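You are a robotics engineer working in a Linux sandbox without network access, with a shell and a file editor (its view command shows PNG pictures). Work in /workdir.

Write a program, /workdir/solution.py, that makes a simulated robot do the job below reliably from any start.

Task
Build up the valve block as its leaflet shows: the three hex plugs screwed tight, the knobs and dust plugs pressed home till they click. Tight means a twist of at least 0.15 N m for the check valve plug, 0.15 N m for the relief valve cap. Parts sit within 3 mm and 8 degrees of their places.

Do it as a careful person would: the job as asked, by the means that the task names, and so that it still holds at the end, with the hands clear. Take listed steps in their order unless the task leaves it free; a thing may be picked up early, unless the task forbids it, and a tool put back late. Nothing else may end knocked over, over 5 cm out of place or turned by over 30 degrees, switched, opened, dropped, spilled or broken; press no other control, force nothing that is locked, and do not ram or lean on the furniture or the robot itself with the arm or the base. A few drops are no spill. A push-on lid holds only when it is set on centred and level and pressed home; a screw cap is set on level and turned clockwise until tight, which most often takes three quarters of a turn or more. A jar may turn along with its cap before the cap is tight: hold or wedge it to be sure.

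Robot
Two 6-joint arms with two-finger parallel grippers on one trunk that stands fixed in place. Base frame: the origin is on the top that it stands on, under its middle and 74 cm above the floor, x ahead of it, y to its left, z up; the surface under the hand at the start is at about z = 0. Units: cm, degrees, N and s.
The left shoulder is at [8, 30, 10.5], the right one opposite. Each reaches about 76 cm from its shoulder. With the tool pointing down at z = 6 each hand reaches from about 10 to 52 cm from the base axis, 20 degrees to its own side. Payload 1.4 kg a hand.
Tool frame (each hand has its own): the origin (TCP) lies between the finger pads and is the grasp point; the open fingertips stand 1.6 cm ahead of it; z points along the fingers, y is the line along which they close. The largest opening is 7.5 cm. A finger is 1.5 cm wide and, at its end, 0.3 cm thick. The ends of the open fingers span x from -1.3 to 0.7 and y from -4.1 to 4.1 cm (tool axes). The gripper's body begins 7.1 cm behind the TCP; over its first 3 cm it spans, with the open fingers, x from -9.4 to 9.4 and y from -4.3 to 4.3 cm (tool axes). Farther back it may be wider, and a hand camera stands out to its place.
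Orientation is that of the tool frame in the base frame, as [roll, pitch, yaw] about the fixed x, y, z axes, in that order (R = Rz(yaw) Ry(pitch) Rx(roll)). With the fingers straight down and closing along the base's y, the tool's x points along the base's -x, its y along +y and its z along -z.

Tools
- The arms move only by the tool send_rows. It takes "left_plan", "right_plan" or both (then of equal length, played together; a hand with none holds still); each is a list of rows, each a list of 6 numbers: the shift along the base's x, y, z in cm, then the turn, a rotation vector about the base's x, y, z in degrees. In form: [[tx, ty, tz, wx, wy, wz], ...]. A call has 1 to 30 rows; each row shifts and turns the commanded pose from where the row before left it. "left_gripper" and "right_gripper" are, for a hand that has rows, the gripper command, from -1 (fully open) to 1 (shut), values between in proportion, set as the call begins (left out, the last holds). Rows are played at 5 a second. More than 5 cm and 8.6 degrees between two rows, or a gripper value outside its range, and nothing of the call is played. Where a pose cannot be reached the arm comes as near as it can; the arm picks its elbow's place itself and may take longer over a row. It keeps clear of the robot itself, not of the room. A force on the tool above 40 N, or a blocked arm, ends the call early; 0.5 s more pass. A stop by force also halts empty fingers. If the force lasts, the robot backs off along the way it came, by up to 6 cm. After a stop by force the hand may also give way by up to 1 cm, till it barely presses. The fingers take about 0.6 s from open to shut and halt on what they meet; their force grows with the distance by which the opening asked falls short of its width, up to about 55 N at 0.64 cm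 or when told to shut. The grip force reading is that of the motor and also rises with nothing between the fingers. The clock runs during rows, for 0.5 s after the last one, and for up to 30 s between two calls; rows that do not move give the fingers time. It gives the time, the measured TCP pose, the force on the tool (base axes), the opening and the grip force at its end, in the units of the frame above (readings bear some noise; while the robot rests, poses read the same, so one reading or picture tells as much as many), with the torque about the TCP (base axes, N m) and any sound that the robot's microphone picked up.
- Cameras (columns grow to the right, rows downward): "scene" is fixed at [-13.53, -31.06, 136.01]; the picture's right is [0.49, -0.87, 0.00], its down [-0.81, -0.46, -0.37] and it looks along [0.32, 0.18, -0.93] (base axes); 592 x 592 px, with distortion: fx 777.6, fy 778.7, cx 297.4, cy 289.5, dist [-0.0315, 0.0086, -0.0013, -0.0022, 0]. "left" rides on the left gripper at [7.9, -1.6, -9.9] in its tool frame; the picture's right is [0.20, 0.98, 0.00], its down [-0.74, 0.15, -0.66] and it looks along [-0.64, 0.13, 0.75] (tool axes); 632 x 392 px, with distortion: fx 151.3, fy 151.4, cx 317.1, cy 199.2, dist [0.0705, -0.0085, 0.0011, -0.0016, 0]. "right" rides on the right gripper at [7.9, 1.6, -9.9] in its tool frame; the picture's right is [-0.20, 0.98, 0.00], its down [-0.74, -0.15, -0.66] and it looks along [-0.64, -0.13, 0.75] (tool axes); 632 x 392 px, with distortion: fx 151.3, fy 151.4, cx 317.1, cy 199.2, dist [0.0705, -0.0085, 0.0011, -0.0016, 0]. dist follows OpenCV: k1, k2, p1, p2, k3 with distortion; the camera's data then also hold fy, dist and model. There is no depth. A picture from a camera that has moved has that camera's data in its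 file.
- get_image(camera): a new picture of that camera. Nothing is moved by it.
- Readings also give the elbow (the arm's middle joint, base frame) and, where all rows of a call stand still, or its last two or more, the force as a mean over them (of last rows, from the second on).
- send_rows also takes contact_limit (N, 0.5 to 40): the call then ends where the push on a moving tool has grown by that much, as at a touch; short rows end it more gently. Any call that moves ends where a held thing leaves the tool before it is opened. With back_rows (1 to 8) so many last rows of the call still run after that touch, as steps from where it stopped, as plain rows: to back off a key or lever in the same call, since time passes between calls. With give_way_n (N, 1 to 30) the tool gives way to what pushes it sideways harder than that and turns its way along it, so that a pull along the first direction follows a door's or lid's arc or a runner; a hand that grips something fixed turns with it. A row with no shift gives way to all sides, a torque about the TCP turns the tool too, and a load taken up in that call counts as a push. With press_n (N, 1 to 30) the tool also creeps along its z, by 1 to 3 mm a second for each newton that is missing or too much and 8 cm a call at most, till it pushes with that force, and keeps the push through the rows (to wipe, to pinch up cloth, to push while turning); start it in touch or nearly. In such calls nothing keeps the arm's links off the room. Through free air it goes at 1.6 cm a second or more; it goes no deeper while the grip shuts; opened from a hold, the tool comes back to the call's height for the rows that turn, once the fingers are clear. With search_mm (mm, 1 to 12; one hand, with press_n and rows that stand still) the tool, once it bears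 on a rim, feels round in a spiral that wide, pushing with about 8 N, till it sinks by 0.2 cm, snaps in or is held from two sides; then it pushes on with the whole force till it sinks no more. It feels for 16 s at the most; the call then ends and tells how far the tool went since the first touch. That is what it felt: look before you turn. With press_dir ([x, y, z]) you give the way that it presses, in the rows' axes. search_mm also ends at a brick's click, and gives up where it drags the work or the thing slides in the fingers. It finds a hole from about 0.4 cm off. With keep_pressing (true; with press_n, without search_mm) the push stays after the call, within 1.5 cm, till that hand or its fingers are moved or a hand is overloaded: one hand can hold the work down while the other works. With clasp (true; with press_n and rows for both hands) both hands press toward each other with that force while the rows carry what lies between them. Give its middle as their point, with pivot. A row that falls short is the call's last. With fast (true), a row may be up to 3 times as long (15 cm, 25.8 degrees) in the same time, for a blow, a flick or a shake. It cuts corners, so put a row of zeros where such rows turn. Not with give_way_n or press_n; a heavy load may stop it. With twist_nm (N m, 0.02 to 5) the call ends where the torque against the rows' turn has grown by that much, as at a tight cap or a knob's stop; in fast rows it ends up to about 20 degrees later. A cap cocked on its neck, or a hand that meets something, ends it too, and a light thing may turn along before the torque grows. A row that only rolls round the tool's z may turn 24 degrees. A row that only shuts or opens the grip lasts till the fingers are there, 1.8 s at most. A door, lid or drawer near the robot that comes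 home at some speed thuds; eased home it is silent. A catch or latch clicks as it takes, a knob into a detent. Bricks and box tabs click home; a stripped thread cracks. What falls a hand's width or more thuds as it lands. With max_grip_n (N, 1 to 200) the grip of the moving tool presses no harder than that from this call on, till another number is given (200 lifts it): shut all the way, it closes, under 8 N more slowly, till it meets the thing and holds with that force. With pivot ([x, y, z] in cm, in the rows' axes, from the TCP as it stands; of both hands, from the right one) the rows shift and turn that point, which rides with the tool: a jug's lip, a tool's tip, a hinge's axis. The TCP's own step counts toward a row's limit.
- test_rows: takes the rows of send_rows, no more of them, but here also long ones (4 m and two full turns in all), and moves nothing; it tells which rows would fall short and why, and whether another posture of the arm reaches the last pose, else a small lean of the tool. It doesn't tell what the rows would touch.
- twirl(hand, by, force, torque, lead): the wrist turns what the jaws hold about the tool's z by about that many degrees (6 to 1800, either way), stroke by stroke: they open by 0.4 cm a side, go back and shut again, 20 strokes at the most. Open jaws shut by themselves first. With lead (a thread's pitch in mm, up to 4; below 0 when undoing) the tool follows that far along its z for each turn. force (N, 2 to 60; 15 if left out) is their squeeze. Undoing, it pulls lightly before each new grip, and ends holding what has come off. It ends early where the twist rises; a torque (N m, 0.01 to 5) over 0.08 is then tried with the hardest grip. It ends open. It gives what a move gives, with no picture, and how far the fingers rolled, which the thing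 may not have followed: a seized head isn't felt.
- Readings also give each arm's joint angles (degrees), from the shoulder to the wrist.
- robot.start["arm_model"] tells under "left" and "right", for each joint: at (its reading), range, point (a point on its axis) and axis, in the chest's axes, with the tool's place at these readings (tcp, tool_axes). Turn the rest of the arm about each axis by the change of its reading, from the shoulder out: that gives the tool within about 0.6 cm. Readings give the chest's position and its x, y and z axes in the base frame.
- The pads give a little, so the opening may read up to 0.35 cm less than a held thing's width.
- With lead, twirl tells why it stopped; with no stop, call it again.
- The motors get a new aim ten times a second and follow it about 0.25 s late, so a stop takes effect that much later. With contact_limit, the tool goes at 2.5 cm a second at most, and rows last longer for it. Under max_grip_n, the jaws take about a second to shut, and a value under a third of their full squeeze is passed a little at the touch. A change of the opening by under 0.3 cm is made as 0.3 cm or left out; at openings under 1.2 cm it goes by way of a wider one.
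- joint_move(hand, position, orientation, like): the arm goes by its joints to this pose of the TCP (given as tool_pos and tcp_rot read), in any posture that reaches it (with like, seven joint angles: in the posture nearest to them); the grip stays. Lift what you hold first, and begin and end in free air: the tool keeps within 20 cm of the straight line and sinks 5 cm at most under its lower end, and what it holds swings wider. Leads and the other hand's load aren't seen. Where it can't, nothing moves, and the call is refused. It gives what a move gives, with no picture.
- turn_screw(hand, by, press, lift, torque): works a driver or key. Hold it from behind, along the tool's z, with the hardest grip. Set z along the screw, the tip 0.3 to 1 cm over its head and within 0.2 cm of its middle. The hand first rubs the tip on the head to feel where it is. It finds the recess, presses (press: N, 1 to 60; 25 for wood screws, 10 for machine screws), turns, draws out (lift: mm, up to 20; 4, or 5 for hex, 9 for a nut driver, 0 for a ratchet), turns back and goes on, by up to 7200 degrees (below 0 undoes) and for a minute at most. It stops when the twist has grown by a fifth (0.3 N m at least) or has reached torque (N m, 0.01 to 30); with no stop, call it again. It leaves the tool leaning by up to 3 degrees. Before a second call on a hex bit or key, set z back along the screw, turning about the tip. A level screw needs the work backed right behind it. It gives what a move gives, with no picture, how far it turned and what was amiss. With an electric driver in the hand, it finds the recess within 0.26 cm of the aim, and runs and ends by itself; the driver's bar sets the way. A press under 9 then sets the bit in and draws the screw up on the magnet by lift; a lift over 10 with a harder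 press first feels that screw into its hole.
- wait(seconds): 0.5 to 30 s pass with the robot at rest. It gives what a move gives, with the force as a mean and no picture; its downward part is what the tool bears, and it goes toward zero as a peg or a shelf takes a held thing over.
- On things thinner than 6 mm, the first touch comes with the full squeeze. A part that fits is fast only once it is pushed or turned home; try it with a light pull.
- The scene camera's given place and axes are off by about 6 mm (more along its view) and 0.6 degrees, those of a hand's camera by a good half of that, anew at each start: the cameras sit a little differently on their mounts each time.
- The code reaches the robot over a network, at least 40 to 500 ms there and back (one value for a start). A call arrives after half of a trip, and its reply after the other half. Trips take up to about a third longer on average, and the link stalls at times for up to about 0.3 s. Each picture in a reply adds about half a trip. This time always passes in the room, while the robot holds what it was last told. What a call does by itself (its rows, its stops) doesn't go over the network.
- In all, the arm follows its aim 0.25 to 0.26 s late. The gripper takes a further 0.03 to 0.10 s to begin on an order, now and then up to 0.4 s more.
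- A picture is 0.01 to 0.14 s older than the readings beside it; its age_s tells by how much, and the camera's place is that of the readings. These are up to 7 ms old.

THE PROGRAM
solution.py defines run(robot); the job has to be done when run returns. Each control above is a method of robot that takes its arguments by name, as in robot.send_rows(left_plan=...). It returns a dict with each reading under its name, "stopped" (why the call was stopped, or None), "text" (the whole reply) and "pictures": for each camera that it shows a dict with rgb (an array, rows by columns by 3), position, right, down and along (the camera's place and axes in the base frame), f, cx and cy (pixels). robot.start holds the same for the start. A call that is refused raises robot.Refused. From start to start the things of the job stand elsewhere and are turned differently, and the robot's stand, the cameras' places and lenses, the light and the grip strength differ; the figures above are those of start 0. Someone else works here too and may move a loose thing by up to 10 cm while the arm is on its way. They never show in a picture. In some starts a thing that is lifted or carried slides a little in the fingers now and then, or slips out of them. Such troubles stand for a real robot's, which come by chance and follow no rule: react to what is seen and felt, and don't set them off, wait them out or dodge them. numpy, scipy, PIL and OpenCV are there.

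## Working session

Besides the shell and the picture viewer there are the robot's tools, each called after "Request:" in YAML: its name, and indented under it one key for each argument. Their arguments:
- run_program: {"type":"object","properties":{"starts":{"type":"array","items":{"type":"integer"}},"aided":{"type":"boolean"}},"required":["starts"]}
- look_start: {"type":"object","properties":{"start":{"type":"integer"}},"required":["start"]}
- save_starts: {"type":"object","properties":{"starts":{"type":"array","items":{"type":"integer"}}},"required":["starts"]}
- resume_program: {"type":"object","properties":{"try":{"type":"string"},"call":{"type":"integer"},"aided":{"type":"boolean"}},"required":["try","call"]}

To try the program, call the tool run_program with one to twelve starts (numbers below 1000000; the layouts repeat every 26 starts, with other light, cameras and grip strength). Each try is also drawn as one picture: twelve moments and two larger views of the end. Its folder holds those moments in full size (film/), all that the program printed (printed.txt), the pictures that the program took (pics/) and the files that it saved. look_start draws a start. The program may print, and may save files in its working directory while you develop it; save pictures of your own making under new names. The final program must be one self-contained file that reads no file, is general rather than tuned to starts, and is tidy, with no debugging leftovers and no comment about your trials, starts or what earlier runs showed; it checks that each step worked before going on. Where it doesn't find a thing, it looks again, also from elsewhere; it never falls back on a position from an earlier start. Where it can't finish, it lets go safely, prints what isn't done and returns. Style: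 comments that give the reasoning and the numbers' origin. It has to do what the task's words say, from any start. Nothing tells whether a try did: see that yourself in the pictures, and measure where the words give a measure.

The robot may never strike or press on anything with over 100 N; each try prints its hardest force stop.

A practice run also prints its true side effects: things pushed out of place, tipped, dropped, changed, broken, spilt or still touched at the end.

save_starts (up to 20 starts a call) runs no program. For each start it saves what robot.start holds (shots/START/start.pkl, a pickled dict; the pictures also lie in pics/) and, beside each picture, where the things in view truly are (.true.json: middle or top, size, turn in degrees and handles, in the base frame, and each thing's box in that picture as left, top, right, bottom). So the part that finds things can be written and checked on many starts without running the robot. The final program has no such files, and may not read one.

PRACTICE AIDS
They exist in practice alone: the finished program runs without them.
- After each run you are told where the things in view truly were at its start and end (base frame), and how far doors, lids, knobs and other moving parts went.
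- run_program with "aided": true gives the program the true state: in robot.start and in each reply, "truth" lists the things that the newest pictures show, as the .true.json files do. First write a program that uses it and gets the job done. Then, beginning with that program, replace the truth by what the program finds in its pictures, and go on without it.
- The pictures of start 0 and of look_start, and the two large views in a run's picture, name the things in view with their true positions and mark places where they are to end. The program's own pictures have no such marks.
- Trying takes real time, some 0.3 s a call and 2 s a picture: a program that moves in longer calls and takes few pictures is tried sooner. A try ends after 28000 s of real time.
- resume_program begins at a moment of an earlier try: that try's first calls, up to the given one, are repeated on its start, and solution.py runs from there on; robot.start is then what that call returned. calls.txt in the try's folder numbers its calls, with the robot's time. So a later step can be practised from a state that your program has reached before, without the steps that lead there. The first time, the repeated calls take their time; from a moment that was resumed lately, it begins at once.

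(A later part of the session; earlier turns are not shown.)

Request:
run_program:
  starts: [183,186,187,190,194,196,206,182,197,201]
  aided: true

```text
start 183: the program ran to its end; ended at 2369 s after 1217 calls; force stops 0; side effects: none; picture: runs/033_start183/film.png
truly, at the start (base frame, cm): steel ball middle [33.0, 6.2, 1.0], turned -57.0 degrees; check spring middle [40.2, 19.7, 1.0], turned -162.0 degrees; return spring middle [48.5, 28.2, 1.1], turned -3.0 degrees; valve spool middle [39.7, 31.0, 4.5], turned -90.0 degrees; steel ball middle [21.5, 18.3, 1.0], turned -49.0 degrees; check spring middle [39.0, -27.1, 2.8], turned 141.0 degrees; check valve o-ring middle [21.6, -27.4, 2.9], turned -84.0 degrees; valve spool middle [38.3, -19.3, 4.5], turned -84.0 degrees; relief poppet middle [40.5, -0.9, 0.9], turned -11.0 degrees; relief spring middle [44.5, 40.7, 1.0], turned -85.0 degrees; relief valve o-ring middle [33.2, -26.1, 2.9], turned -84.0 degrees; check valve plug middle [13.0, -2.2, 1.4], turned -8.0 degrees; spool knob middle [40.0, 15.3, 1.3], turned -89.0 degrees; dust plug middle [13.4, 31.3, 1.2], turned -163.0 degrees; check valve plug middle [18.9, -21.1, 3.2], turned 63.0 degrees; spool knob middle [27.0, -31.8, 1.3], turned 61.0 degrees
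truly, at the end (base frame, cm): valve spool middle [28.7, 8.1, 6.7], turned -141.0 degrees; valve spool middle [28.7, 1.5, 6.7], turned -55.0 degrees; check valve plug middle [23.6, 11.4, 6.6], turned 10.0 degrees; spool knob middle [28.7, 8.1, 10.7], turned -109.0 degrees; dust plug middle [13.4, 31.3, 1.2], turned -163.0 degrees; check valve plug middle [23.6, -1.8, 6.6], turned 104.0 degrees; spool knob middle [28.7, 1.5, 10.7], turned 171.0 degrees; dust plug middle [30.6, -38.3, 1.2], turned -98.0 degrees; relief valve cap middle [23.6, 4.8, 6.8], turned 124.0 degrees; plain bush middle [24.2, 48.3, 2.6], turned -90.0 degrees; blind bush middle [30.4, 48.3, 1.6], turned -90.0 degrees; valve parts board middle [29.6, -20.3, 1.5], turned -83.0 degrees; valve parts board middle [31.2, 30.8, 1.5], turned -91.0 degrees; plain bush middle [24.2, 54.5, 2.6], turned -90.0 degrees; shaft cap middle [36.4, 48.3, 2.5], turned -90.0 degrees; flanged bush middle [30.4, 54.5, 1.6], turned -90.0 degrees
Stopped, as there is no way to take the red dust plug. Not built in: red dust plug, blue dust plug.
calls 1217 pics 226 cpu 164

start 186: the program ran to its end; ended at 2462 s after 1269 calls; force stops 0; side effects: none; picture: runs/033_start186/film.png
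truly, at the start (base frame, cm): steel ball middle [17.2, -8.9, 1.0], turned -122.0 degrees; check spring middle [15.7, -20.7, 1.0], turned -62.0 degrees; check valve o-ring middle [22.3, 2.2, 2.9], turned -90.0 degrees; valve spool middle [39.7, -4.0, 4.5], turned -90.0 degrees; steel ball middle [46.9, -61.9, 1.0], turned -157.0 degrees; check spring middle [15.4, -47.4, 1.0], turned -9.0 degrees; check valve o-ring middle [22.3, -62.6, 2.9], turned -90.0 degrees; return spring middle [18.1, -61.3, 1.1], turned -88.0 degrees; valve spool middle [39.7, -56.4, 4.5], turned -90.0 degrees; relief poppet middle [17.7, -4.4, 0.9], turned 70.0 degrees; relief spring middle [33.3, -16.4, 1.4], turned 11.0 degrees; relief valve o-ring middle [33.9, -62.6, 2.9], turned -90.0 degrees; check valve plug middle [48.2, -1.2, 1.4], turned 49.0 degrees; spool knob middle [44.6, 5.0, 1.4], turned -75.0 degrees; dust plug middle [16.5, -39.1, 1.2], turned 170.0 degrees; check valve plug middle [41.3, -62.7, 3.2], turned 83.0 degrees
truly, at the end (base frame, cm): valve spool middle [28.7, -26.9, 6.7], turned -52.0 degrees; valve spool middle [28.7, -33.5, 6.7], turned 20.0 degrees; check valve plug middle [23.6, -23.6, 6.6], turned 24.0 degrees; spool knob middle [28.7, -26.9, 10.7], turned 37.0 degrees; dust plug middle [28.7, -20.7, 6.7], turned -89.0 degrees; check valve plug middle [23.6, -36.8, 6.6], turned 100.0 degrees; spool knob middle [28.7, -33.5, 10.7], turned -10.0 degrees; dust plug middle [28.7, -39.7, 6.7], turned -177.0 degrees; relief valve cap middle [23.6, -30.2, 6.8], turned 88.0 degrees; dowel pin middle [24.2, 31.9, 3.0], turned -90.0 degrees; thick washer middle [30.4, 31.9, 2.9], turned -90.0 degrees; dowel pin middle [24.2, 25.7, 3.0], turned -90.0 degrees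; pump base middle [25.5, 48.8, 4.0], turned -90.0 degrees; thick washer middle [30.4, 25.7, 2.9], turned -90.0 degrees; knurled nut middle [36.6, 31.9, 2.6], turned -90.0 degrees; plain bush middle [24.2, 19.5, 2.6], turned -90.0 degrees
The valve block is built up.
calls 1269 pics 197 cpu 153

start 187: the program ran to its end; ended at 2850 s after 1201 calls; force stops 0; side effects: none; picture: runs/033_start187/film.png
truly, at the start (base frame, cm): steel ball middle [36.4, 8.6, 1.0], turned 161.0 degrees; check spring middle [16.4, 12.6, 1.0], turned -54.0 degrees; check valve o-ring middle [22.3, 32.2, 2.9], turned -90.0 degrees; return spring middle [33.0, 6.7, 1.1], turned -12.0 degrees; valve spool middle [39.7, 26.0, 4.5], turned -90.0 degrees; steel ball middle [17.9, -22.9, 1.0], turned 175.0 degrees; check spring middle [32.0, -38.3, 1.0], turned -39.0 degrees; check valve o-ring middle [22.3, -32.6, 2.9], turned -90.0 degrees; return spring middle [18.2, -12.3, 1.1], turned 66.0 degrees; valve spool middle [39.7, -26.4, 4.5], turned -90.0 degrees; relief poppet middle [40.1, 1.8, 0.9], turned 73.0 degrees; relief spring middle [43.6, 23.2, 1.4], turned -85.0 degrees; relief valve o-ring middle [33.9, -32.6, 2.9], turned -90.0 degrees; spool knob middle [46.1, 6.9, 1.3], turned 83.0 degrees; dust plug middle [11.9, 10.0, 1.2], turned -127.0 degrees; check valve plug middle [14.9, -4.2, 1.4], turned -164.0 degrees
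truly, at the end (base frame, cm): valve spool middle [28.7, 3.1, 6.7], turned -132.0 degrees; valve spool middle [28.7, -3.5, 6.7], turned 8.0 degrees; check valve plug middle [23.6, 6.4, 6.6], turned 119.0 degrees; spool knob middle [28.7, 3.1, 10.7], turned -61.0 degrees; dust plug middle [28.7, 9.3, 6.7], turned -88.0 degrees; check valve plug middle [23.6, -6.8, 6.6], turned 171.0 degrees; spool knob middle [28.7, -3.5, 10.7], turned -27.0 degrees; dust plug middle [28.7, -9.7, 6.7], turned -6.0 degrees; relief valve cap middle [23.6, -0.2, 6.8], turned -101.0 degrees; plain bush middle [24.2, 43.3, 2.6], turned -90.0 degrees; blind bush middle [30.4, 43.3, 1.6], turned -90.0 degrees; valve parts board middle [31.1, -26.7, 1.5], turned -90.0 degrees; shaft cap middle [36.4, 43.3, 2.5], turned -90.0 degrees; valve parts board middle [30.9, 26.1, 1.5], turned -90.0 degrees; pump parts board middle [33.5, 52.6, 1.5], turned -90.0 degrees; chain sprocket middle [42.6, 43.7, 2.4], turned -90.0 degrees
The valve block is built up.
calls 1201 pics 192 cpu 178

start 190: the program ran to its end; ended at 2920 s after 1235 calls; force stops 0; side effects: none; picture: runs/033_start190/film.png
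truly, at the start (base frame, cm): steel ball middle [36.7, -8.9, 1.0], turned -7.0 degrees; check valve o-ring middle [22.3, 22.2, 2.9], turned -90.0 degrees; return spring middle [39.1, 20.7, 2.9], turned 142.0 degrees; valve spool middle [39.7, 16.0, 4.5], turned -90.0 degrees; steel ball middle [45.3, -38.6, 1.0], turned -113.0 degrees; check spring middle [41.3, -16.6, 1.0], turned -25.0 degrees; check valve o-ring middle [22.5, -41.7, 2.9], turned -91.0 degrees; return spring middle [23.1, -33.1, 2.9], turned 15.0 degrees; valve spool middle [40.0, -35.6, 4.5], turned -91.0 degrees; relief spring middle [35.5, 3.8, 1.0], turned -22.0 degrees; relief valve o-ring middle [34.1, -41.8, 2.9], turned -91.0 degrees; check valve plug middle [14.7, 9.6, 1.4], turned 68.0 degrees; spool knob middle [45.1, 16.2, 1.3], turned 83.0 degrees; dust plug middle [50.3, 18.8, 1.2], turned 36.0 degrees; check valve plug middle [17.9, -8.5, 1.4], turned -42.0 degrees; spool knob middle [49.5, -44.5, 1.4], turned -127.0 degrees
truly, at the end (base frame, cm): valve spool middle [28.7, -6.9, 6.7], turned -128.0 degrees; valve spool middle [28.7, -13.5, 6.7], turned -38.0 degrees; check valve plug middle [23.6, -3.6, 6.6], turned 47.0 degrees; spool knob middle [28.7, -6.9, 10.7], turned 43.0 degrees; dust plug middle [28.7, -0.7, 6.7], turned -54.0 degrees; check valve plug middle [23.6, -16.8, 6.6], turned -140.0 degrees; spool knob middle [28.7, -13.5, 10.7], turned 75.0 degrees; dust plug middle [28.7, -19.7, 6.7], turned 20.0 degrees; relief valve cap middle [23.6, -10.2, 6.8], turned -21.0 degrees; plain bush middle [24.2, 39.5, 2.6], turned -90.0 degrees; dowel pin middle [24.2, 45.7, 3.0], turned -90.0 degrees; plain bush middle [24.2, 33.3, 2.6], turned -90.0 degrees; flanged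 bush middle [30.4, 39.5, 1.6], turned -90.0 degrees; thick washer middle [30.4, 45.7, 2.9], turned -90.0 degrees; blind bush middle [30.4, 33.3, 1.6], turned -90.0 degrees; valve parts board middle [31.5, -35.3, 1.5], turned -90.0 degrees
The valve block is built up.
calls 1235 pics 184 cpu 131

start 194: the program ran to its end; ended at 2482 s after 1182 calls; force stops 0; side effects: none; picture: runs/033_start194/film.png
truly, at the start (base frame, cm): steel ball middle [17.5, -10.1, 1.0], turned -26.0 degrees; check spring middle [17.3, 1.0, 1.0], turned 171.0 degrees; check valve o-ring middle [23.1, 22.2, 2.9], turned -93.0 degrees; return spring middle [39.9, 19.9, 2.9], turned -4.0 degrees; valve spool middle [40.2, 15.2, 4.5], turned -93.0 degrees; steel ball middle [36.6, -37.4, 2.8], turned 103.0 degrees; check spring middle [23.3, -25.2, 1.0], turned 158.0 degrees; return spring middle [15.7, -46.6, 1.1], turned -79.0 degrees; valve spool middle [40.4, -37.6, 4.5], turned -88.0 degrees; relief poppet middle [34.3, -17.0, 0.9], turned 23.0 degrees; relief spring middle [41.2, 1.0, 1.4], turned 110.0 degrees; relief valve o-ring middle [34.8, -44.0, 2.9], turned -88.0 degrees; check valve plug middle [41.9, 28.1, 1.7], turned -162.0 degrees; spool knob middle [14.3, 21.0, 1.3], turned 47.0 degrees; dust plug middle [39.3, -21.7, 1.2], turned 150.0 degrees; check valve plug middle [30.4, -37.5, 3.2], turned 68.0 degrees
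truly, at the end (base frame, cm): valve spool middle [28.7, -6.9, 6.7], turned -133.0 degrees; valve spool middle [28.7, -13.5, 6.7], turned 3.0 degrees; check valve plug middle [23.6, -3.6, 6.6], turned 119.0 degrees; spool knob middle [28.7, -6.9, 10.7], turned 86.0 degrees; dust plug middle [28.7, -0.7, 6.7], turned 180.0 degrees; check valve plug middle [23.6, -16.8, 6.6], turned 127.0 degrees; spool knob middle [28.7, -13.5, 10.7], turned 134.0 degrees; dust plug middle [39.1, -18.4, 1.2], turned 80.0 degrees; relief valve cap middle [23.6, -10.2, 6.8], turned 50.0 degrees; plain bush middle [24.2, 39.5, 2.6], turned -90.0 degrees; plain bush middle [24.2, 33.3, 2.6], turned -90.0 degrees; dowel pin middle [24.2, 45.7, 3.0], turned -90.0 degrees; flanged bush middle [30.4, 39.5, 1.6], turned -90.0 degrees; thick washer middle [30.4, 45.7, 2.9], turned -90.0 degrees; blind bush middle [30.4, 33.3, 1.6], turned -90.0 degrees; dowel pin middle [24.2, 51.9, 3.0], turned -90.0 degrees
ecent call last):
  File "solution.py", line 2890, in run
    try: _main(r)
         ~~~~~^^^
  File "solution.py", line 3047, in _main
    else: _run(robot)
          ~~~~^^^^^^^
  File "solution.py", line 2848, in _run
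    job.build()
    ~~~~~~~~~^^
  File "solution.py", line 2827, in build
    self.persist(seat)
    ~~~~~~~~~~~~^^^^^^
  File "solution.py", line 2813, in persist
    return self.fit(seat)
           ~~~~~~~~^^^^^^
  File "solution.py", line 2974, in g
    try: r=f(self,*a,**k)
           ~^^^^^^^^^^^^^
  File "solution.py", line 2780, in fit
    if not self.is_in(seat, None if seat.filled else self.place(seat)):
                                                     ~~~~~~~~~~^^^^^^
  File "solution.py", line 2741, in place
    arm = self.fetch(seat)
  File "solution.py", line 2974, in g
    try: r=f(self,*a,**k)
           ~^^^^^^^^^^^^^
  File "solution.py", line 2494, in fetch
    self.take(grip, fresh, view)
    ~~~~~~~~~^^^^^^^^^^^^^^^^^^^
  File "solution.py", line 2974, in g
    try: r=f(self,*a,**k)
           ~^^^^^^^^^^^^^
  File "solution.py", line 2327, in take
    self.finder.forget(part)
    ~~~~~~~~~~~~~~~~~~^^^^^^
  File "solution.py", line 1639, in forget
    self.share_out()
    ~~~~~~~~~~~~~~^^
  File "solution.py", line 1564, in share_out
    row *= 0.5 ** self.blanks_at(best_of(find))
numpy._core._exceptions._UFuncOutputCastingError: Cannot cast ufunc 'multiply' output from dtype('float64') to dtype('int64') with casting rule 'same_kind'

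calls 1182 pics 189 cpu 139

start 196: the program ran to its end; ended at 2362 s after 1216 calls; force stops 1, the hardest at 40 N; side effects: none; picture: runs/033_start196/film.png
truly, at the start (base frame, cm): steel ball middle [32.8, 18.3, 2.8], turned 73.0 degrees; check spring middle [29.4, 13.0, 1.0], turned 55.0 degrees; check valve o-ring middle [22.3, 34.5, 2.9], turned -95.0 degrees; return spring middle [39.6, 5.0, 1.1], turned 26.0 degrees; valve spool middle [39.1, 26.7, 4.5], turned -95.0 degrees; steel ball middle [16.1, 3.4, 1.0], turned 82.0 degrees; check spring middle [18.3, -12.7, 1.0], turned 167.0 degrees; check valve o-ring middle [23.2, -31.4, 2.9], turned -89.0 degrees; return spring middle [26.6, -41.6, 1.1], turned 15.0 degrees; valve spool middle [40.6, -25.0, 4.5], turned -89.0 degrees; relief poppet middle [15.1, 27.1, 0.9], turned -33.0 degrees; relief spring middle [46.6, 33.0, 1.4], turned -156.0 degrees; relief valve o-ring middle [34.8, -31.3, 2.9], turned -89.0 degrees; check valve plug middle [47.5, 25.1, 1.4], turned 128.0 degrees; spool knob middle [32.8, 33.9, 3.1], turned -118.0 degrees; dust plug middle [38.2, 11.1, 1.2], turned 13.0 degrees
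truly, at the end (base frame, cm): valve spool middle [28.7, 3.1, 6.7], turned -134.0 degrees; valve spool middle [28.7, -3.5, 6.7], turned -49.0 degrees; check valve plug middle [23.6, 6.4, 6.6], turned 38.0 degrees; spool knob middle [28.7, 3.1, 10.7], turned -176.0 degrees; dust plug middle [28.7, 9.3, 6.7], turned 12.0 degrees; check valve plug middle [23.6, -6.8, 6.6], turned -128.0 degrees; spool knob middle [28.7, -3.5, 10.7], turned 131.0 degrees; dust plug middle [38.9, -40.2, 1.2], turned 46.0 degrees; relief valve cap middle [23.6, -0.2, 6.8], turned 180.0 degrees; plain bush middle [24.2, 43.3, 2.6], turned -90.0 degrees; blind bush middle [30.4, 43.3, 1.6], turned -90.0 degrees; plain bush middle [24.2, 49.5, 2.6], turned -90.0 degrees; valve parts board middle [31.9, -24.9, 1.5], turned -89.0 degrees; flanged bush middle [30.4, 49.5, 1.6], turned -90.0 degrees; shaft cap middle [36.4, 43.3, 2.5], turned -90.0 degrees; valve parts board middle [30.3, 27.7, 1.5], turned -96.0 degrees
ecent call last):
  File "solution.py", line 2890, in run
    try: _main(r)
         ~~~~~^^^
  File "solution.py", line 3047, in _main
    else: _run(robot)
          ~~~~^^^^^^^
  File "solution.py", line 2848, in _run
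    job.build()
    ~~~~~~~~~^^
  File "solution.py", line 2827, in build
    self.persist(seat)
    ~~~~~~~~~~~~^^^^^^
  File "solution.py", line 2813, in persist
    return self.fit(seat)
           ~~~~~~~~^^^^^^
  File "solution.py", line 2974, in g
    try: r=f(self,*a,**k)
           ~^^^^^^^^^^^^^
  File "solution.py", line 2780, in fit
    if not self.is_in(seat, None if seat.filled else self.place(seat)):
                                                     ~~~~~~~~~~^^^^^^
  File "solution.py", line 2741, in place
    arm = self.fetch(seat)
  File "solution.py", line 2974, in g
    try: r=f(self,*a,**k)
           ~^^^^^^^^^^^^^
  File "solution.py", line 2494, in fetch
    self.take(grip, fresh, view)
    ~~~~~~~~~^^^^^^^^^^^^^^^^^^^
  File "solution.py", line 2974, in g
    try: r=f(self,*a,**k)
           ~^^^^^^^^^^^^^
  File "solution.py", line 2327, in take
    self.finder.forget(part)
    ~~~~~~~~~~~~~~~~~~^^^^^^
  File "solution.py", line 1639, in forget
    self.share_out()
    ~~~~~~~~~~~~~~^^
  File "solution.py", line 1564, in share_out
    row *= 0.5 ** self.blanks_at(best_of(find))
numpy._core._exceptions._UFuncOutputCastingError: Cannot cast ufunc 'multiply' output from dtype('float64') to dtype('int64') with casting rule 'same_kind'

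calls 1216 pics 205 cpu 178

start 206: the program ran to its end; ended at 2211 s after 1192 calls; force stops 0; side effects: none; picture: runs/033_start206/film.png
truly, at the start (base frame, cm): steel ball middle [33.8, -6.1, 1.0], turned -151.0 degrees; check spring middle [41.7, 7.4, 1.0], turned -104.0 degrees; check valve o-ring middle [22.7, 27.4, 2.9], turned -92.0 degrees; return spring middle [40.4, -6.0, 1.1], turned -17.0 degrees; valve spool middle [39.9, 20.7, 4.5], turned -92.0 degrees; steel ball middle [33.3, -20.5, 1.0], turned 113.0 degrees; check spring middle [43.6, -37.8, 1.0], turned -69.0 degrees; check valve o-ring middle [22.3, -37.6, 2.9], turned -90.0 degrees; return spring middle [12.7, -17.7, 1.1], turned -36.0 degrees; valve spool middle [39.7, -31.4, 4.5], turned -90.0 degrees; relief poppet middle [32.6, 10.7, 1.0], turned 99.0 degrees; relief spring middle [43.3, 30.8, 1.0], turned 138.0 degrees; relief valve o-ring middle [33.9, -37.6, 2.9], turned -90.0 degrees; check valve plug middle [17.4, 16.5, 1.4], turned -76.0 degrees; spool knob middle [39.0, 15.7, 3.1], turned -27.0 degrees; dust plug middle [17.4, 35.3, 1.2], turned -168.0 degrees
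truly, at the end (base frame, cm): valve spool middle [28.7, -1.9, 6.7], turned 144.0 degrees; valve spool middle [28.7, -8.5, 6.7], turned -80.0 degrees; check valve plug middle [23.6, 1.4, 6.6], turned -95.0 degrees; spool knob middle [28.7, -1.9, 10.7], turned -116.0 degrees; dust plug middle [28.7, 4.3, 6.7], turned 90.0 degrees; check valve plug middle [23.6, -11.8, 6.6], turned 99.0 degrees; spool knob middle [28.7, -8.5, 10.7], turned -115.0 degrees; dust plug middle [28.7, -14.7, 6.7], turned 34.0 degrees; relief valve cap middle [23.6, -5.2, 6.8], turned 77.0 degrees; plain bush middle [24.2, 38.3, 2.6], turned -90.0 degrees; plain bush middle [24.2, 44.5, 2.6], turned -90.0 degrees; blind bush middle [30.4, 38.3, 1.6], turned -90.0 degrees; dowel pin middle [24.2, 50.7, 3.0], turned -90.0 degrees; flanged bush middle [30.4, 44.5, 1.6], turned -90.0 degrees; valve parts board middle [31.0, -31.8, 1.5], turned -90.0 degrees; thick washer middle [30.4, 50.7, 2.9], turned -90.0 degrees
The valve block is built up.
calls 1192 pics 162 cpu 124

start 182: the program ran to its end; ended at 2391 s after 1101 calls; force stops 0; side effects: none; picture: runs/033_start182/film.png
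truly, at the start (base frame, cm): steel ball middle [47.6, 26.6, 1.0], turned 126.0 degrees; check spring middle [39.7, 36.6, 1.0], turned -165.0 degrees; check valve o-ring middle [22.3, 32.2, 2.9], turned -90.0 degrees; return spring middle [32.5, 8.5, 1.1], turned 88.0 degrees; valve spool middle [39.7, 26.0, 4.5], turned -90.0 degrees; steel ball middle [33.1, -23.4, 2.8], turned 1.0 degrees; check spring middle [18.4, 4.3, 1.0], turned 58.0 degrees; check valve o-ring middle [22.3, -32.6, 2.9], turned -90.0 degrees; return spring middle [32.0, -41.7, 1.1], turned 22.0 degrees; valve spool middle [39.7, -26.4, 4.5], turned -90.0 degrees; relief poppet middle [26.7, 19.3, 2.7], turned -86.0 degrees; relief spring middle [18.0, 34.5, 1.4], turned -23.0 degrees; relief valve o-ring middle [33.9, -32.6, 2.9], turned -90.0 degrees; check valve plug middle [20.4, 25.1, 3.2], turned -30.0 degrees; spool knob middle [37.7, 14.0, 1.3], turned -94.0 degrees; dust plug middle [30.5, 36.5, 1.2], turned -164.0 degrees
truly, at the end (base frame, cm): valve spool middle [28.7, 3.1, 6.7], turned -150.0 degrees; valve spool middle [28.7, -3.5, 6.7], turned -111.0 degrees; check valve plug middle [23.6, 6.4, 6.6], turned -80.0 degrees; spool knob middle [28.7, 3.1, 10.7], turned -115.0 degrees; dust plug middle [28.7, 9.3, 6.7], turned 64.0 degrees; check valve plug middle [23.6, -6.8, 6.6], turned 19.0 degrees; spool knob middle [28.7, -3.5, 10.7], turned 131.0 degrees; dust plug middle [28.7, -9.7, 6.7], turned -58.0 degrees; relief valve cap middle [23.6, -0.2, 6.8], turned 121.0 degrees; plain bush middle [24.2, 43.3, 2.6], turned -90.0 degrees; valve parts board middle [31.3, -26.3, 1.5], turned -90.0 degrees; plain bush middle [24.2, 49.5, 2.6], turned -90.0 degrees; blind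 bush middle [30.4, 43.3, 1.6], turned -90.0 degrees; flanged bush middle [30.4, 49.5, 1.6], turned -90.0 degrees; shaft cap middle [36.4, 43.3, 2.5], turned -90.0 degrees; valve parts board middle [31.4, 25.6, 1.5], turned -91.0 degrees
The valve block is built up.
calls 1101 pics 171 cpu 112

start 197: the program ran to its end; ended at 2273 s after 1069 calls; force stops 0; side effects: none; picture: runs/033_start197/film.png
truly, at the start (base frame, cm): steel ball middle [16.4, 25.1, 1.0], turned -49.0 degrees; check spring middle [46.4, 15.5, 1.0], turned -54.0 degrees; check valve o-ring middle [22.3, 22.2, 2.9], turned -90.0 degrees; return spring middle [44.1, 25.4, 1.1], turned -69.0 degrees; valve spool middle [39.7, 16.0, 4.5], turned -90.0 degrees; steel ball middle [12.8, -4.1, 1.0], turned 120.0 degrees; check spring middle [42.0, -24.7, 1.0], turned 160.0 degrees; return spring middle [37.2, -18.9, 1.1], turned 89.0 degrees; valve spool middle [39.7, -36.4, 4.5], turned -90.0 degrees; relief poppet middle [33.6, 5.7, 1.0], turned -20.0 degrees; relief spring middle [38.5, -4.0, 1.4], turned 148.0 degrees; relief valve o-ring middle [33.9, -42.6, 2.9], turned -90.0 degrees; check valve plug middle [14.5, 1.5, 1.4], turned -106.0 degrees; spool knob middle [38.1, 26.9, 1.3], turned -164.0 degrees; dust plug middle [7.6, 10.6, 1.2], turned 113.0 degrees; check valve plug middle [17.2, -19.9, 1.4], turned 135.0 degrees
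truly, at the end (base frame, cm): valve spool middle [28.7, -6.9, 6.7], turned -135.0 degrees; valve spool middle [28.7, -13.5, 6.7], turned -39.0 degrees; check valve plug middle [23.6, -3.6, 6.6], turned -87.0 degrees; spool knob middle [28.7, -6.9, 10.7], turned 66.0 degrees; dust plug middle [28.7, -0.7, 6.7], turned 135.0 degrees; check valve plug middle [23.6, -16.8, 6.6], turned 41.0 degrees; spool knob middle [28.7, -13.5, 10.7], turned 26.0 degrees; dust plug middle [28.7, -19.7, 6.7], turned 158.0 degrees; relief valve cap middle [23.6, -10.2, 6.8], turned 77.0 degrees; plain bush middle [24.2, 39.5, 2.6], turned -90.0 degrees; plain bush middle [24.2, 33.3, 2.6], turned -90.0 degrees; dowel pin middle [24.2, 45.7, 3.0], turned -90.0 degrees; flanged bush middle [30.4, 39.5, 1.6], turned -90.0 degrees; thick washer middle [30.4, 45.7, 2.9], turned -90.0 degrees; blind bush middle [30.4, 33.3, 1.6], turned -90.0 degrees; valve parts board middle [31.0, -36.5, 1.5], turned -89.0 degrees
The valve block is built up.
calls 1069 pics 165 cpu 123

start 201: the program ran to its end; ended at 1962 s after 928 calls; force stops 0; side effects: none; picture: runs/033_start201/film.png
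truly, at the start (base frame, cm): check spring middle [31.5, 15.4, 1.0], turned 162.0 degrees; check valve o-ring middle [16.5, 33.6, 2.9], turned -89.0 degrees; return spring middle [35.4, 14.0, 1.1], turned 105.0 degrees; valve spool middle [34.0, 27.7, 4.5], turned -89.0 degrees; steel ball middle [37.7, -19.2, 2.8], turned 145.0 degrees; check spring middle [42.3, -13.0, 1.0], turned 76.0 degrees; check valve o-ring middle [22.3, -32.6, 2.9], turned -90.0 degrees; return spring middle [18.2, 1.3, 1.1], turned 164.0 degrees; valve spool middle [39.7, -26.4, 4.5], turned -90.0 degrees; relief poppet middle [40.1, 9.7, 0.9], turned -16.0 degrees; relief spring middle [21.8, 14.7, 1.4], turned -141.0 degrees; relief valve o-ring middle [33.9, -32.6, 2.9], turned -90.0 degrees; check valve plug middle [37.8, 36.3, 1.5], turned -42.0 degrees; spool knob middle [17.1, 12.2, 1.3], turned -35.0 degrees; dust plug middle [45.1, 31.3, 1.2], turned -91.0 degrees; check valve plug middle [13.9, -8.9, 1.4], turned -127.0 degrees
truly, at the end (base frame, cm): valve spool middle [28.7, 3.1, 6.7], turned -149.0 degrees; valve spool middle [28.7, -3.5, 6.7], turned -41.0 degrees; check valve plug middle [23.6, 6.4, 6.6], turned -112.0 degrees; spool knob middle [28.7, 3.1, 10.7], turned 45.0 degrees; dust plug middle [28.7, 9.3, 6.7], turned -131.0 degrees; check valve plug middle [23.6, -6.8, 6.6], turned -142.0 degrees; spool knob middle [28.7, -3.5, 10.7], turned -28.0 degrees; dust plug middle [27.1, -42.2, 1.2], turned 82.0 degrees; relief valve cap middle [23.6, -0.2, 6.8], turned 60.0 degrees; plain bush middle [24.2, 43.3, 2.6], turned -90.0 degrees; blind bush middle [30.4, 43.3, 1.6], turned -90.0 degrees; plain bush middle [24.2, 49.5, 2.6], turned -90.0 degrees;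 valve parts board middle [31.1, -26.9, 1.5], turned -89.0 degrees; valve parts board middle [25.2, 27.7, 1.5], turned -89.0 degrees; flanged bush middle [30.4, 49.5, 1.6], turned -90.0 degrees; shaft cap middle [36.4, 43.3, 2.5], turned -90.0 degrees
ecent call last):
  File "solution.py", line 2890, in run
    try: _main(r)
         ~~~~~^^^
  File "solution.py", line 3047, in _main
    else: _run(robot)
          ~~~~^^^^^^^
  File "solution.py", line 2848, in _run
    job.build()
    ~~~~~~~~~^^
  File "solution.py", line 2827, in build
    self.persist(seat)
    ~~~~~~~~~~~~^^^^^^
  File "solution.py", line 2813, in persist
    return self.fit(seat)
           ~~~~~~~~^^^^^^
  File "solution.py", line 2974, in g
    try: r=f(self,*a,**k)
           ~^^^^^^^^^^^^^
  File "solution.py", line 2780, in fit
    if not self.is_in(seat, None if seat.filled else self.place(seat)):
                                                     ~~~~~~~~~~^^^^^^
  File "solution.py", line 2741, in place
    arm = self.fetch(seat)
  File "solution.py", line 2974, in g
    try: r=f(self,*a,**k)
           ~^^^^^^^^^^^^^
  File "solution.py", line 2494, in fetch
    self.take(grip, fresh, view)
    ~~~~~~~~~^^^^^^^^^^^^^^^^^^^
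  File "solution.py", line 2974, in g
    try: r=f(self,*a,**k)
           ~^^^^^^^^^^^^^
  File "solution.py", line 2327, in take
    self.finder.forget(part)
    ~~~~~~~~~~~~~~~~~~^^^^^^
  File "solution.py", line 1639, in forget
    self.share_out()
    ~~~~~~~~~~~~~~^^
  File "solution.py", line 1564, in share_out
    row *= 0.5 ** self.blanks_at(best_of(find))
numpy._core._exceptions._UFuncOutputCastingError: Cannot cast ufunc 'multiply' output from dtype('float64') to dtype('int64') with casting rule 'same_kind'

calls 928 pics 141 cpu 97
```

```bash
cd /workdir; LIM=24 python dev/sum.py 33 | cut -c1-200
```

```text
== 182 (L0) The valve block is built up. | calls 1101 pics 171 cpu 112
  [82 p35] [rel poppet +0.0] !! touch Trouble the fingers did not find the bench
  [119 p44] [steel ball +6.6] recheck <steel ball [47.41 25.89 0.95] t0 g0.8 m0.36> | truth-belief [0.19 0.71 0.05] tilt 0
  [503 p95] [ck plug +6.6] recheck <check valve plug [20.41 24.95 3.15] t0 g6.8 m0.75> | truth-belief [ 6.19 -0.75 0.05] tilt 0 DOUBT
  [507 p97] [ck plug +6.6] recheck gone truth-belief [ 6.19 -0.75 0.05] tilt 0
  [637 p106] [ck plug -6.6] set_down
  [639 p107] [ck plug -6.6] recheck <check valve plug [ 37.88 -40.07 1.81] t109 g1.9 m0.27> | truth-belief [ 1.12 -0.33 -0.11] tilt 109
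  [658 p109] [ck plug -6.6] set_down
  [682 p112] [ck plug -6.6] set_down
  [946 p143] [spool knob +3.3] !! take Trouble something keeps the fingers from the spool knob
== 183 (L1) Stopped, as there is no way to take the red dust plug. Not built in: red dust plug, blue dust plug. | calls 1217 pics 226 cpu 164
  [183 p50] [rel spring +0.0] set_down
  [206 p53] [rel spring +0.0] set_down
  [954 p152] [red dust plug +9.5] !! plan_grip Trouble there is no way to take the red dust plug
  [965 p155] [red dust plug +9.5] STOP left None ["left hand out of reach, approached as far as the arm can: row 9 (row 9: t
  [970 p157] [red dust plug +9.5] STOP left None ["left hand out of reach, approached as far as the arm can: row 12 (row 12:
  [971 p157] [red dust plug +9.5] !! travel Trouble the left arm did not get there
  [977 p157] [red dust plug +9.5] !! plan_grip Trouble there is no way to take the red dust plug
  [987 p160] [red dust plug +9.5] !! plan_grip Trouble there is no way to take the red dust plug
  [993 p160] [red dust plug +9.5] !! plan_grip Trouble there is no way to take the red dust plug
  [1005 p163] [red dust plug +9.5] !! plan_grip Trouble there is no way to take the red dust plug
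  [1052 p180] [red dust plug +9.5] !! plan_grip Trouble there is no way to take the red dust plug
  [1058 p180] [red dust plug +9.5] !! plan_grip Trouble there is no way to take the red dust plug
  [1068 p183] [red dust plug +9.5] !! plan_grip Trouble there is no way to take the red dust plug
  [1074 p183] [red dust plug +9.5] !! plan_grip Trouble there is no way to take the red dust plug
  [1084 p186] [red dust plug +9.5] !! plan_grip Trouble there is no way to take the red dust plug
  [1119 p200] [red dust plug +9.5] !! plan_grip Trouble there is no way to take the red dust plug
  [1130 p203] [red dust plug +9.5] !! plan_grip Trouble there is no way to take the red dust plug
  [1136 p203] [red dust plug +9.5] !! plan_grip Trouble there is no way to take the red dust plug
  [1147 p206] [red dust plug +9.5] !! plan_grip Trouble there is no way to take the red dust plug
  [1153 p206] [red dust plug +9.5] !! plan_grip Trouble there is no way to take the red dust plug
  [1163 p209] [red dust plug +9.5] !! plan_grip Trouble there is no way to take the red dust plug
  [1199 p223] [red dust plug +9.5] !! plan_grip Trouble there is no way to take the red dust plug
  [1213 p226] [red dust plug +9.5] !! plan_grip Trouble there is no way to take the red dust plug
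== 186 (L4) The valve block is built up. | calls 1269 pics 197 cpu 153
  [73 p29] [rel poppet +0.0] STOP right stopped in row 8 (right hand): the held thing left the tool; the commanded pose
  [73 p29] [rel poppet +0.0] !! travel Dropped the relief poppet has left the fingers
  [75 p29] [rel poppet +0.0] SEARCH relief poppet [ 27.15 -18.34 9.17]
  [79 p31] [rel poppet +0.0] recheck <relief poppet [27.99 -9.4 2.7 ] t0 g3.0 m0.55> | truth-belief [-0.09 -0.1 0.3 ] tilt 90 DOUBT
  [101 p37] [rel poppet +0.0] STOP left stopped in row 10 (left hand): the held thing left the tool; the commanded pose 
  [101 p37] [rel poppet +0.0] !! travel Dropped the relief poppet has left the fingers
  [103 p37] [rel poppet +0.0] SEARCH relief poppet [20.65 -0.54 5.36]
  [140 p44] [rel poppet +0.0] set_down
  [407 p95] [ck o-ring -6.6] hover w 0.51 truth-belief(tool) [ 0.47 0.03 -0.19] tilt 11
  [907 p138] [spool knob +3.3] recheck <spool knob [44.81 5.01 1.25] t0 g3.7 m0.71> | truth-belief [-0.21 -0.01 0.15] tilt 52 DOUBT
  [914 p140] [spool knob +3.3] recheck <spool knob [44.81 5.01 1.25] t0 g3.9 m0.75> | truth-belief [-0.21 -0.01 0.15] tilt 52 DOUBT
  [916 p141] [spool knob +3.3] recheck <spool knob [44.99 5.19 1.25] t0 g4.0 m0.77> | truth-belief [-0.39 -0.19 0.15] tilt 52 DOUBT
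  [937 p144] [spool knob +3.3] hover w 2.81 truth-belief(tool) [ 0.43 -0.04 -0.38] tilt 54
  [998 p144] [spool knob +3.3] !! lower Trouble the spool knob does not go in hops 3.97 3.98 3.96 3.97 3.98 3.98 3.77 4.0 3.96 3.93 3.92
  [1012 p145] [spool knob +3.3] set_down
  [1014 p146] [spool knob +3.3] recheck <spool knob [ 28.54 -20.35 7.42] t110 g2.9 m0.56> | truth-belief [ 0.16 -0.25 0.08] tilt 69 DOUBT
  [1018 p148] [spool knob +3.3] recheck <spool knob [ 28.55 -20.39 7.42] t110 g2.9 m0.57> | truth-belief [ 0.15 -0.21 0.08] tilt 69 DOUBT
  [1020 p149] [spool knob +3.3] recheck <spool knob [ 28.51 -20.18 7.42] t110 g3.4 m0.67> | truth-belief [ 0.19 -0.42 0.08] tilt 69 DOUBT
  [1037 p152] [spool knob +3.3] set_down
  [1040 p153] [spool knob +3.3] recheck <spool knob [ 28.88 -20.59 7.61] t23 g3.1 m0.60> | truth-belief [-0.18 -0.11 -0.01] tilt 101 DOUBT
  [1044 p155] [spool knob +3.3] recheck <spool knob [ 28.9 -20.62 7.61] t23 g3.0 m0.58> | truth-belief [-0.2 -0.08 -0.01] tilt 101 DOUBT
  [1046 p156] [spool knob +3.3] recheck <spool knob [ 28.86 -20.59 7.61] t23 g3.2 m0.62> | truth-belief [-0.16 -0.11 -0.01] tilt 101 DOUBT
  [1063 p158] [spool knob +3.3] set_down
  [1067 p160] [spool knob +3.3] recheck <spool knob [ 37.76 -23.78 1.24] t167 g2.7 m0.52> | truth-belief [-0.06 0.38 0.06] tilt 180
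  ... 4 more
== 187 (L5) The valve block is built up. | calls 1201 pics 192 cpu 178
  [64 p29] [rel poppet +0.0] recheck <relief poppet [40.21 1.93 0.9 ] t0 g4.1 m0.82> | truth-belief [-6.71 -1.83 0. ] tilt 0 DOUBT
  [71 p31] [rel poppet +0.0] recheck gone truth-belief [-6.71 -1.83 0. ] tilt 0
  [162 p44] [rel spring +0.0] recheck <relief spring [42.91 23.15 1.35] t0 g3.6 m0.58> | truth-belief [0.69 0.05 0.05] tilt 0
  [162 p44] [rel spring +0.0] !! plan_grip Trouble there is no way to take the relief spring
  [162 p44] [rel spring +0.0] !! plan_grip Trouble there is no way to take the relief spring
  [172 p48] [rel spring +0.0] recheck <relief spring [42.59 23.57 1.35] t0 g2.2 m0.42> | truth-belief [ 1.01 -0.37 0.05] tilt 0 DOUBT
  [172 p48] [rel spring +0.0] !! plan_grip Trouble there is no way to take the relief spring
  [172 p48] [rel spring +0.0] !! plan_grip Trouble there is no way to take the relief spring
  [174 p48] [rel spring +0.0] !! plan_grip Trouble there is no way to take the relief spring
  [183 p52] [rel spring +0.0] recheck <relief spring [42.95 23.47 1.35] t0 g3.7 m0.56> | truth-belief [ 0.65 -0.27 0.05] tilt 0
  [183 p52] [rel spring +0.0] !! plan_grip Trouble there is no way to take the relief spring
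  [185 p53] [rel spring +0.0] recheck <relief spring [42.95 23.47 1.35] t0 g3.7 m0.56> | truth-belief [ 0.65 -0.27 0.05] tilt 0 DOUBT
  [208 p55] [rel spring +0.0] set_down
  [504 p99] [ck plug +6.6] !! plan_grip Trouble there is no way to take the check valve plug
  [540 p102] [ck plug +6.6] set_down
  [666 p110] [ck plug +6.6] STOP left stopped in row 4 (left hand): the held thing left the tool; the commanded pose i
  [956 p140] [spool knob +3.3] set_down
  [959 p141] [spool knob +3.3] recheck <spool knob [29.36 9.36 7.47] t91 g3.8 m0.78> | truth-belief [-0.66 -0.06 0.13] tilt 87 DOUBT
  [964 p143] [spool knob +3.3] recheck <spool knob [29.33 9.32 7.47] t91 g3.3 m0.64> | truth-belief [-0.63 -0.02 0.13] tilt 87 DOUBT
  [967 p144] [spool knob +3.3] recheck <spool knob [29.33 9.52 7.47] t91 g4.2 m0.81> | truth-belief [-0.63 -0.22 0.13] tilt 87 DOUBT
  [983 p146] [spool knob +3.3] set_down
  [985 p147] [spool knob +3.3] recheck <spool knob [ 17. -14.22 1.25] t0 g2.0 m2.00> | truth-belief [-0.9 4.12 0.05] tilt 161 DOUBT
  [991 p149] [spool knob +3.3] recheck gone truth-belief [-0.9 4.12 0.05] tilt 161
  [993 p150] [spool knob +3.3] recheck <spool knob [16.21 -9.79 1.24] t171 g2.7 m0.52> | truth-belief [-0.11 -0.31 0.06] tilt 161
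  ... 9 more
== 190 (L8) The valve block is built up. | calls 1235 pics 184 cpu 131
  [171 p46] [rel spring +0.0] set_down
  [192 p49] [rel spring +0.0] set_down
  [885 p130] [spool knob -3.3] recheck <spool knob [ 49.57 -44.34 1.25] t0 g3.0 m0.57> | truth-belief [-0.07 -0.16 0.15] tilt 95 DOUBT
  [889 p132] [spool knob -3.3] recheck <spool knob [ 49.57 -44.34 1.25] t0 g3.4 m0.65> | truth-belief [-0.07 -0.16 0.15] tilt 95 DOUBT
  [891 p133] [spool knob -3.3] recheck <spool knob [ 49.53 -44.42 1.25] t0 g3.4 m0.65> | truth-belief [-0.03 -0.08 0.15] tilt 95 DOUBT
  [911 p136] [spool knob -3.3] hover w 2.7 truth-belief(tool) [0.25 0.11 0.02] tilt 94
  [973 p136] [spool knob -3.3] !! lower Trouble the spool knob does not go in hops 4.06 4.1 4.07 4.06 4.06 4.05 3.92 4.06 4.04 4.01 3.99
  [988 p137] [spool knob -3.3] set_down
  [1015 p142] [spool knob -3.3] set_down
  [1039 p148] [spool knob -3.3] set_down
  [1112 p164] [blue dust plug -9.5] !! plan_grip Trouble there is no way to take the blue dust plug
  [1147 p168] [blue dust plug -9.5] set_down
  [1172 p171] [blue dust plug -9.5] set_down
  [1201 p177] [blue dust plug -9.5] set_down
== 194 (L12) numpy._core._exceptions._UFuncOutputCastingError: Cannot cast ufunc 'multiply' output from dtype('float64') to dtype('int64') with casting rule 'same_kind' |  | calls 1182 pics 189 cpu 13
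  [349 p76] [ck o-ring -6.6] BAD fit [ truth [-0.34 0.05 -0.06] tilt 5
  [484 p86] [ck plug +6.6] set_down
  [499 p88] [ck plug +6.6] STOP left stopped in row 7 (left hand): the held thing left the tool; the commanded pose i
  [499 p88] [ck plug +6.6] !! take Dropped the check valve plug has left the fingers
  [501 p88] [ck plug +6.6] SEARCH check valve plug [17.76 11.74 4.03]
  [504 p89] [ck plug +6.6] recheck <check valve plug [17.91 11.79 1.55] t55 g6.2 m0.60> | truth-belief [-0.01 -0.09 -0.15] tilt 0
  [522 p91] [ck plug +6.6] set_down
  [524 p92] [ck plug +6.6] recheck <check valve plug [16.8 12.32 1.35] t0 g2.7 m0.26> | truth-belief [ 0.3 -0.12 0.15] tilt 54 DOUBT
  [529 p94] [ck plug +6.6] recheck <check valve plug [16.8 12.3 1.35] t0 g3.3 m0.32> | truth-belief [ 0.3 -0.1 0.15] tilt 54 DOUBT
  [532 p95] [ck plug +6.6] recheck <check valve plug [16.8 12.44 1.35] t0 g3.3 m0.32> | truth-belief [ 0.3 -0.24 0.15] tilt 54 DOUBT
  [546 p96] [ck plug +6.6] !! take Trouble the fingers shut to 1.7 cm, which is no check valve plug
  [550 p97] [ck plug +6.6] recheck <check valve plug [16.68 12.23 1.35] t0 g3.2 m0.31> | truth-belief [0.32 0.07 0.15] tilt 54 DOUBT
  [574 p101] [ck plug +6.6] !! take Trouble the fingers shut to 1.65 cm, which is no check valve plug
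  [609 p116] [ck plug +6.6] recheck <check valve plug [17.38 13.61 1.35] t0 g2.5 m0.26> | truth-belief [ 0.12 -0.51 0.15] tilt 54 DOUBT
  [640 p121] [ck plug +6.6] set_down
  [1026 p161] [spool knob -3.3] recheck <spool knob [ 46.84 -46.66 1.25] t175 g1.6 m0.31> | truth-belief [ 0.56 -0.44 0.05] tilt 180
  [1047 p164] [spool knob -3.3] set_down
  [1049 p165] [spool knob -3.3] recheck <spool knob [ 29.1 -20.26 7.46] t94 g2.2 m0.43> | truth-belief [-0.4 0.56 0.04] tilt 85 DOUBT
  [1053 p167] [spool knob -3.3] recheck <spool knob [ 29.06 -20.18 7.46] t94 g2.1 m0.40> | truth-belief [-0.36 0.48 0.04] tilt 85 DOUBT
  [1055 p168] [spool knob -3.3] recheck <spool knob [ 29.16 -20.29 7.46] t94 g2.6 m0.51> | truth-belief [-0.46 0.59 0.04] tilt 85 DOUBT
  [1070 p170] [spool knob -3.3] set_down
  [1146 p185] [blue dust plug -9.5] recheck <blue dust plug [35.57 -1.11 1.15] t0 g3.6 m0.81> | truth-belief [-6.87 0.41 5.55] tilt 0 DOUBT
  [1151 p187] [blue dust plug -9.5] recheck <blue dust plug [35.59 -1.09 1.15] t0 g4.3 m0.74> | truth-belief [-6.89 0.39 5.55] tilt 0 DOUBT
  [1154 p188] [blue dust plug -9.5] recheck <blue dust plug [35.81 -1.11 1.15] t0 g4.3 m0.74> | truth-belief [-7.11 0.41 5.55] tilt 0 DOUBT
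  ... 1 more
== 196 (L14) numpy._core._exceptions._UFuncOutputCastingError: Cannot cast ufunc 'multiply' output from dtype('float64') to dtype('int64') with casting rule 'same_kind' |  | calls 1216 pics 205 cpu 17
  [106 p33] [rel poppet +0.0] !! plan_grip Trouble there is no way to take the relief poppet
  [140 p33] [rel poppet +0.0] !! plan_grip Trouble there is no way to take the relief poppet
  [183 p44] [steel ball +6.6] recheck gone 
  [183 p44] [steel ball +6.6] !! plan_grip Trouble there is no way to take the steel ball
  [191 p47] [steel ball +6.6] !! plan_grip Trouble there is no way to take the steel ball
  [218 p50] [steel ball -6.6] !! plan_grip Trouble there is no way to take the steel ball
  [230 p55] [steel ball -6.6] !! plan_grip Trouble there is no way to take the steel ball
  [230 p55] [steel ball -6.6] !! plan_grip Trouble there is no way to take the steel ball
  [232 p55] [steel ball -6.6] !! plan_grip Trouble there is no way to take the steel ball
  [244 p60] [steel ball -6.6] !! plan_grip Trouble there is no way to take the steel ball
  [244 p60] [steel ball -6.6] !! plan_grip Trouble there is no way to take the steel ball
  [246 p60] [steel ball -6.6] !! plan_grip Trouble there is no way to take the steel ball
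  [481 p99] [ck o-ring -6.6] STOP right stopped in row 1 (right hand): the force on the tool passed its limit at 40 N (
  [727 p118] [ck plug +6.6] STOP left None ["left hand out of reach, approached as far as the arm can: row 1 (row 1: t
  [958 p141] [spool knob +3.3] !! plan_grip Trouble there is no way to take the spool knob
  [965 p144] [spool knob +3.3] recheck gone 
  [965 p144] [spool knob +3.3] SEARCH spool knob [31.63 -1.01 1.25]
  [974 p148] [spool knob +3.3] !! plan_grip Trouble there is no way to take the spool knob
  [976 p148] [spool knob +3.3] !! plan_grip Trouble there is no way to take the spool knob
  [984 p151] [spool knob +3.3] recheck gone 
  [984 p151] [spool knob +3.3] SEARCH spool knob [31.65 -1.63 1.25]
  [995 p156] [spool knob +3.3] !! plan_grip Trouble there is no way to take the spool knob
  [997 p156] [spool knob +3.3] !! plan_grip Trouble there is no way to take the spool knob
  [1005 p159] [spool knob +3.3] recheck gone 
  ... 3 more
== 197 (L15) The valve block is built up. | calls 1069 pics 165 cpu 123
  [66 p30] [rel poppet +0.0] recheck <relief poppet [33.63 5.54 0.9 ] t0 g3.2 m0.64> | truth-belief [-0.03 0.16 0.1 ] tilt 46 DOUBT
  [94 p35] [rel poppet +0.0] set_down
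  [102 p39] [rel poppet +0.0] recheck <relief poppet [ 21.66 -50.45 1.04] t46 g4.6 m0.87> | truth-belief [-0.36 -0.05 -0.14] tilt 0 DOUBT
  [104 p40] [rel poppet +0.0] recheck <relief poppet [ 21.8 -50.45 1.04] t46 g4.7 m0.91> | truth-belief [-0.5 -0.05 -0.14] tilt 0 DOUBT
  [123 p42] [rel poppet +0.0] set_down
  [125 p43] [rel poppet +0.0] recheck <relief poppet [ 18.74 -50.15 0.9 ] t0 g2.5 m0.46> | truth-belief [ 0.06 -0.05 0.1 ] tilt 46 DOUBT
  [151 p48] [rel poppet +0.0] set_down
== 201 (L19) numpy._core._exceptions._UFuncOutputCastingError: Cannot cast ufunc 'multiply' output from dtype('float64') to dtype('int64') with casting rule 'same_kind' |  | calls 928 pics 141 cpu 97
  [447 p85] [ck plug +6.6] recheck <check valve plug [37.55 36.23 1.35] t0 g4.1 m0.51> | truth-belief [0.25 0.07 0.15] tilt 15 DOUBT
  [452 p87] [ck plug +6.6] recheck <check valve plug [37.55 36.27 1.35] t0 g4.5 m0.50> | truth-belief [0.25 0.03 0.15] tilt 15 DOUBT
  [454 p88] [ck plug +6.6] recheck <check valve plug [37.57 36.29 1.35] t0 g4.4 m0.49> | truth-belief [0.23 0.01 0.15] tilt 15 DOUBT
  [469 p91] [ck plug +6.6] hover w 2.67 truth-belief(tool) [ 0.24 -0.21 0.01] tilt 17
  [924 p141] [blue dust plug -9.5] set_down
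== 206 (L24) The valve block is built up. | calls 1192 pics 162 cpu 124
  [104 p35] [rel poppet +0.0] set_down
  [217 p53] [rel spring +0.0] set_down
  [244 p59] [ck spring +6.6] recheck <check spring [41.54 7.35 1. ] t0 g3.7 m0.68> | truth-belief [-2.24 -8.05 -0. ] tilt 0 DOUBT
  [249 p61] [ck spring +6.6] recheck gone truth-belief [-2.24 -8.05 -0. ] tilt 0
  [269 p65] [ck spring +6.6] hover w 1.65 truth-belief(tool) [ 0.67 -0.09 -0.45] tilt 0
  [340 p65] [ck spring +6.6] !! lower Trouble the check spring does not go in hops -1.04 -1.06 -1.07 -1.08 -1.07 -1.13 -1.11 -1.11 -1.12 -1.11 -1.14
  [350 p65] [ck spring +6.6] set_down
  [453 p85] [ck o-ring +6.6] hover w 0.48 truth-belief(tool) [0.06 0.05 0.37] tilt 10
  [744 p110] [ck plug -6.6] !! tighten Trouble something keeps the fingers from the check valve plug's head
  [961 p131] [spool knob +3.3] STOP right None ['right hand out of reach, approached as far as the arm can: row 23 (row 2
  [962 p131] [spool knob +3.3] !! travel Trouble the right arm did not get there
  [1020 p141] [spool knob -3.3] STOP right None ["right hand out of reach, approached as far as the arm can: row 10 (row 1
  [1021 p141] [spool knob -3.3] !! travel Trouble the right arm did not get there
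```

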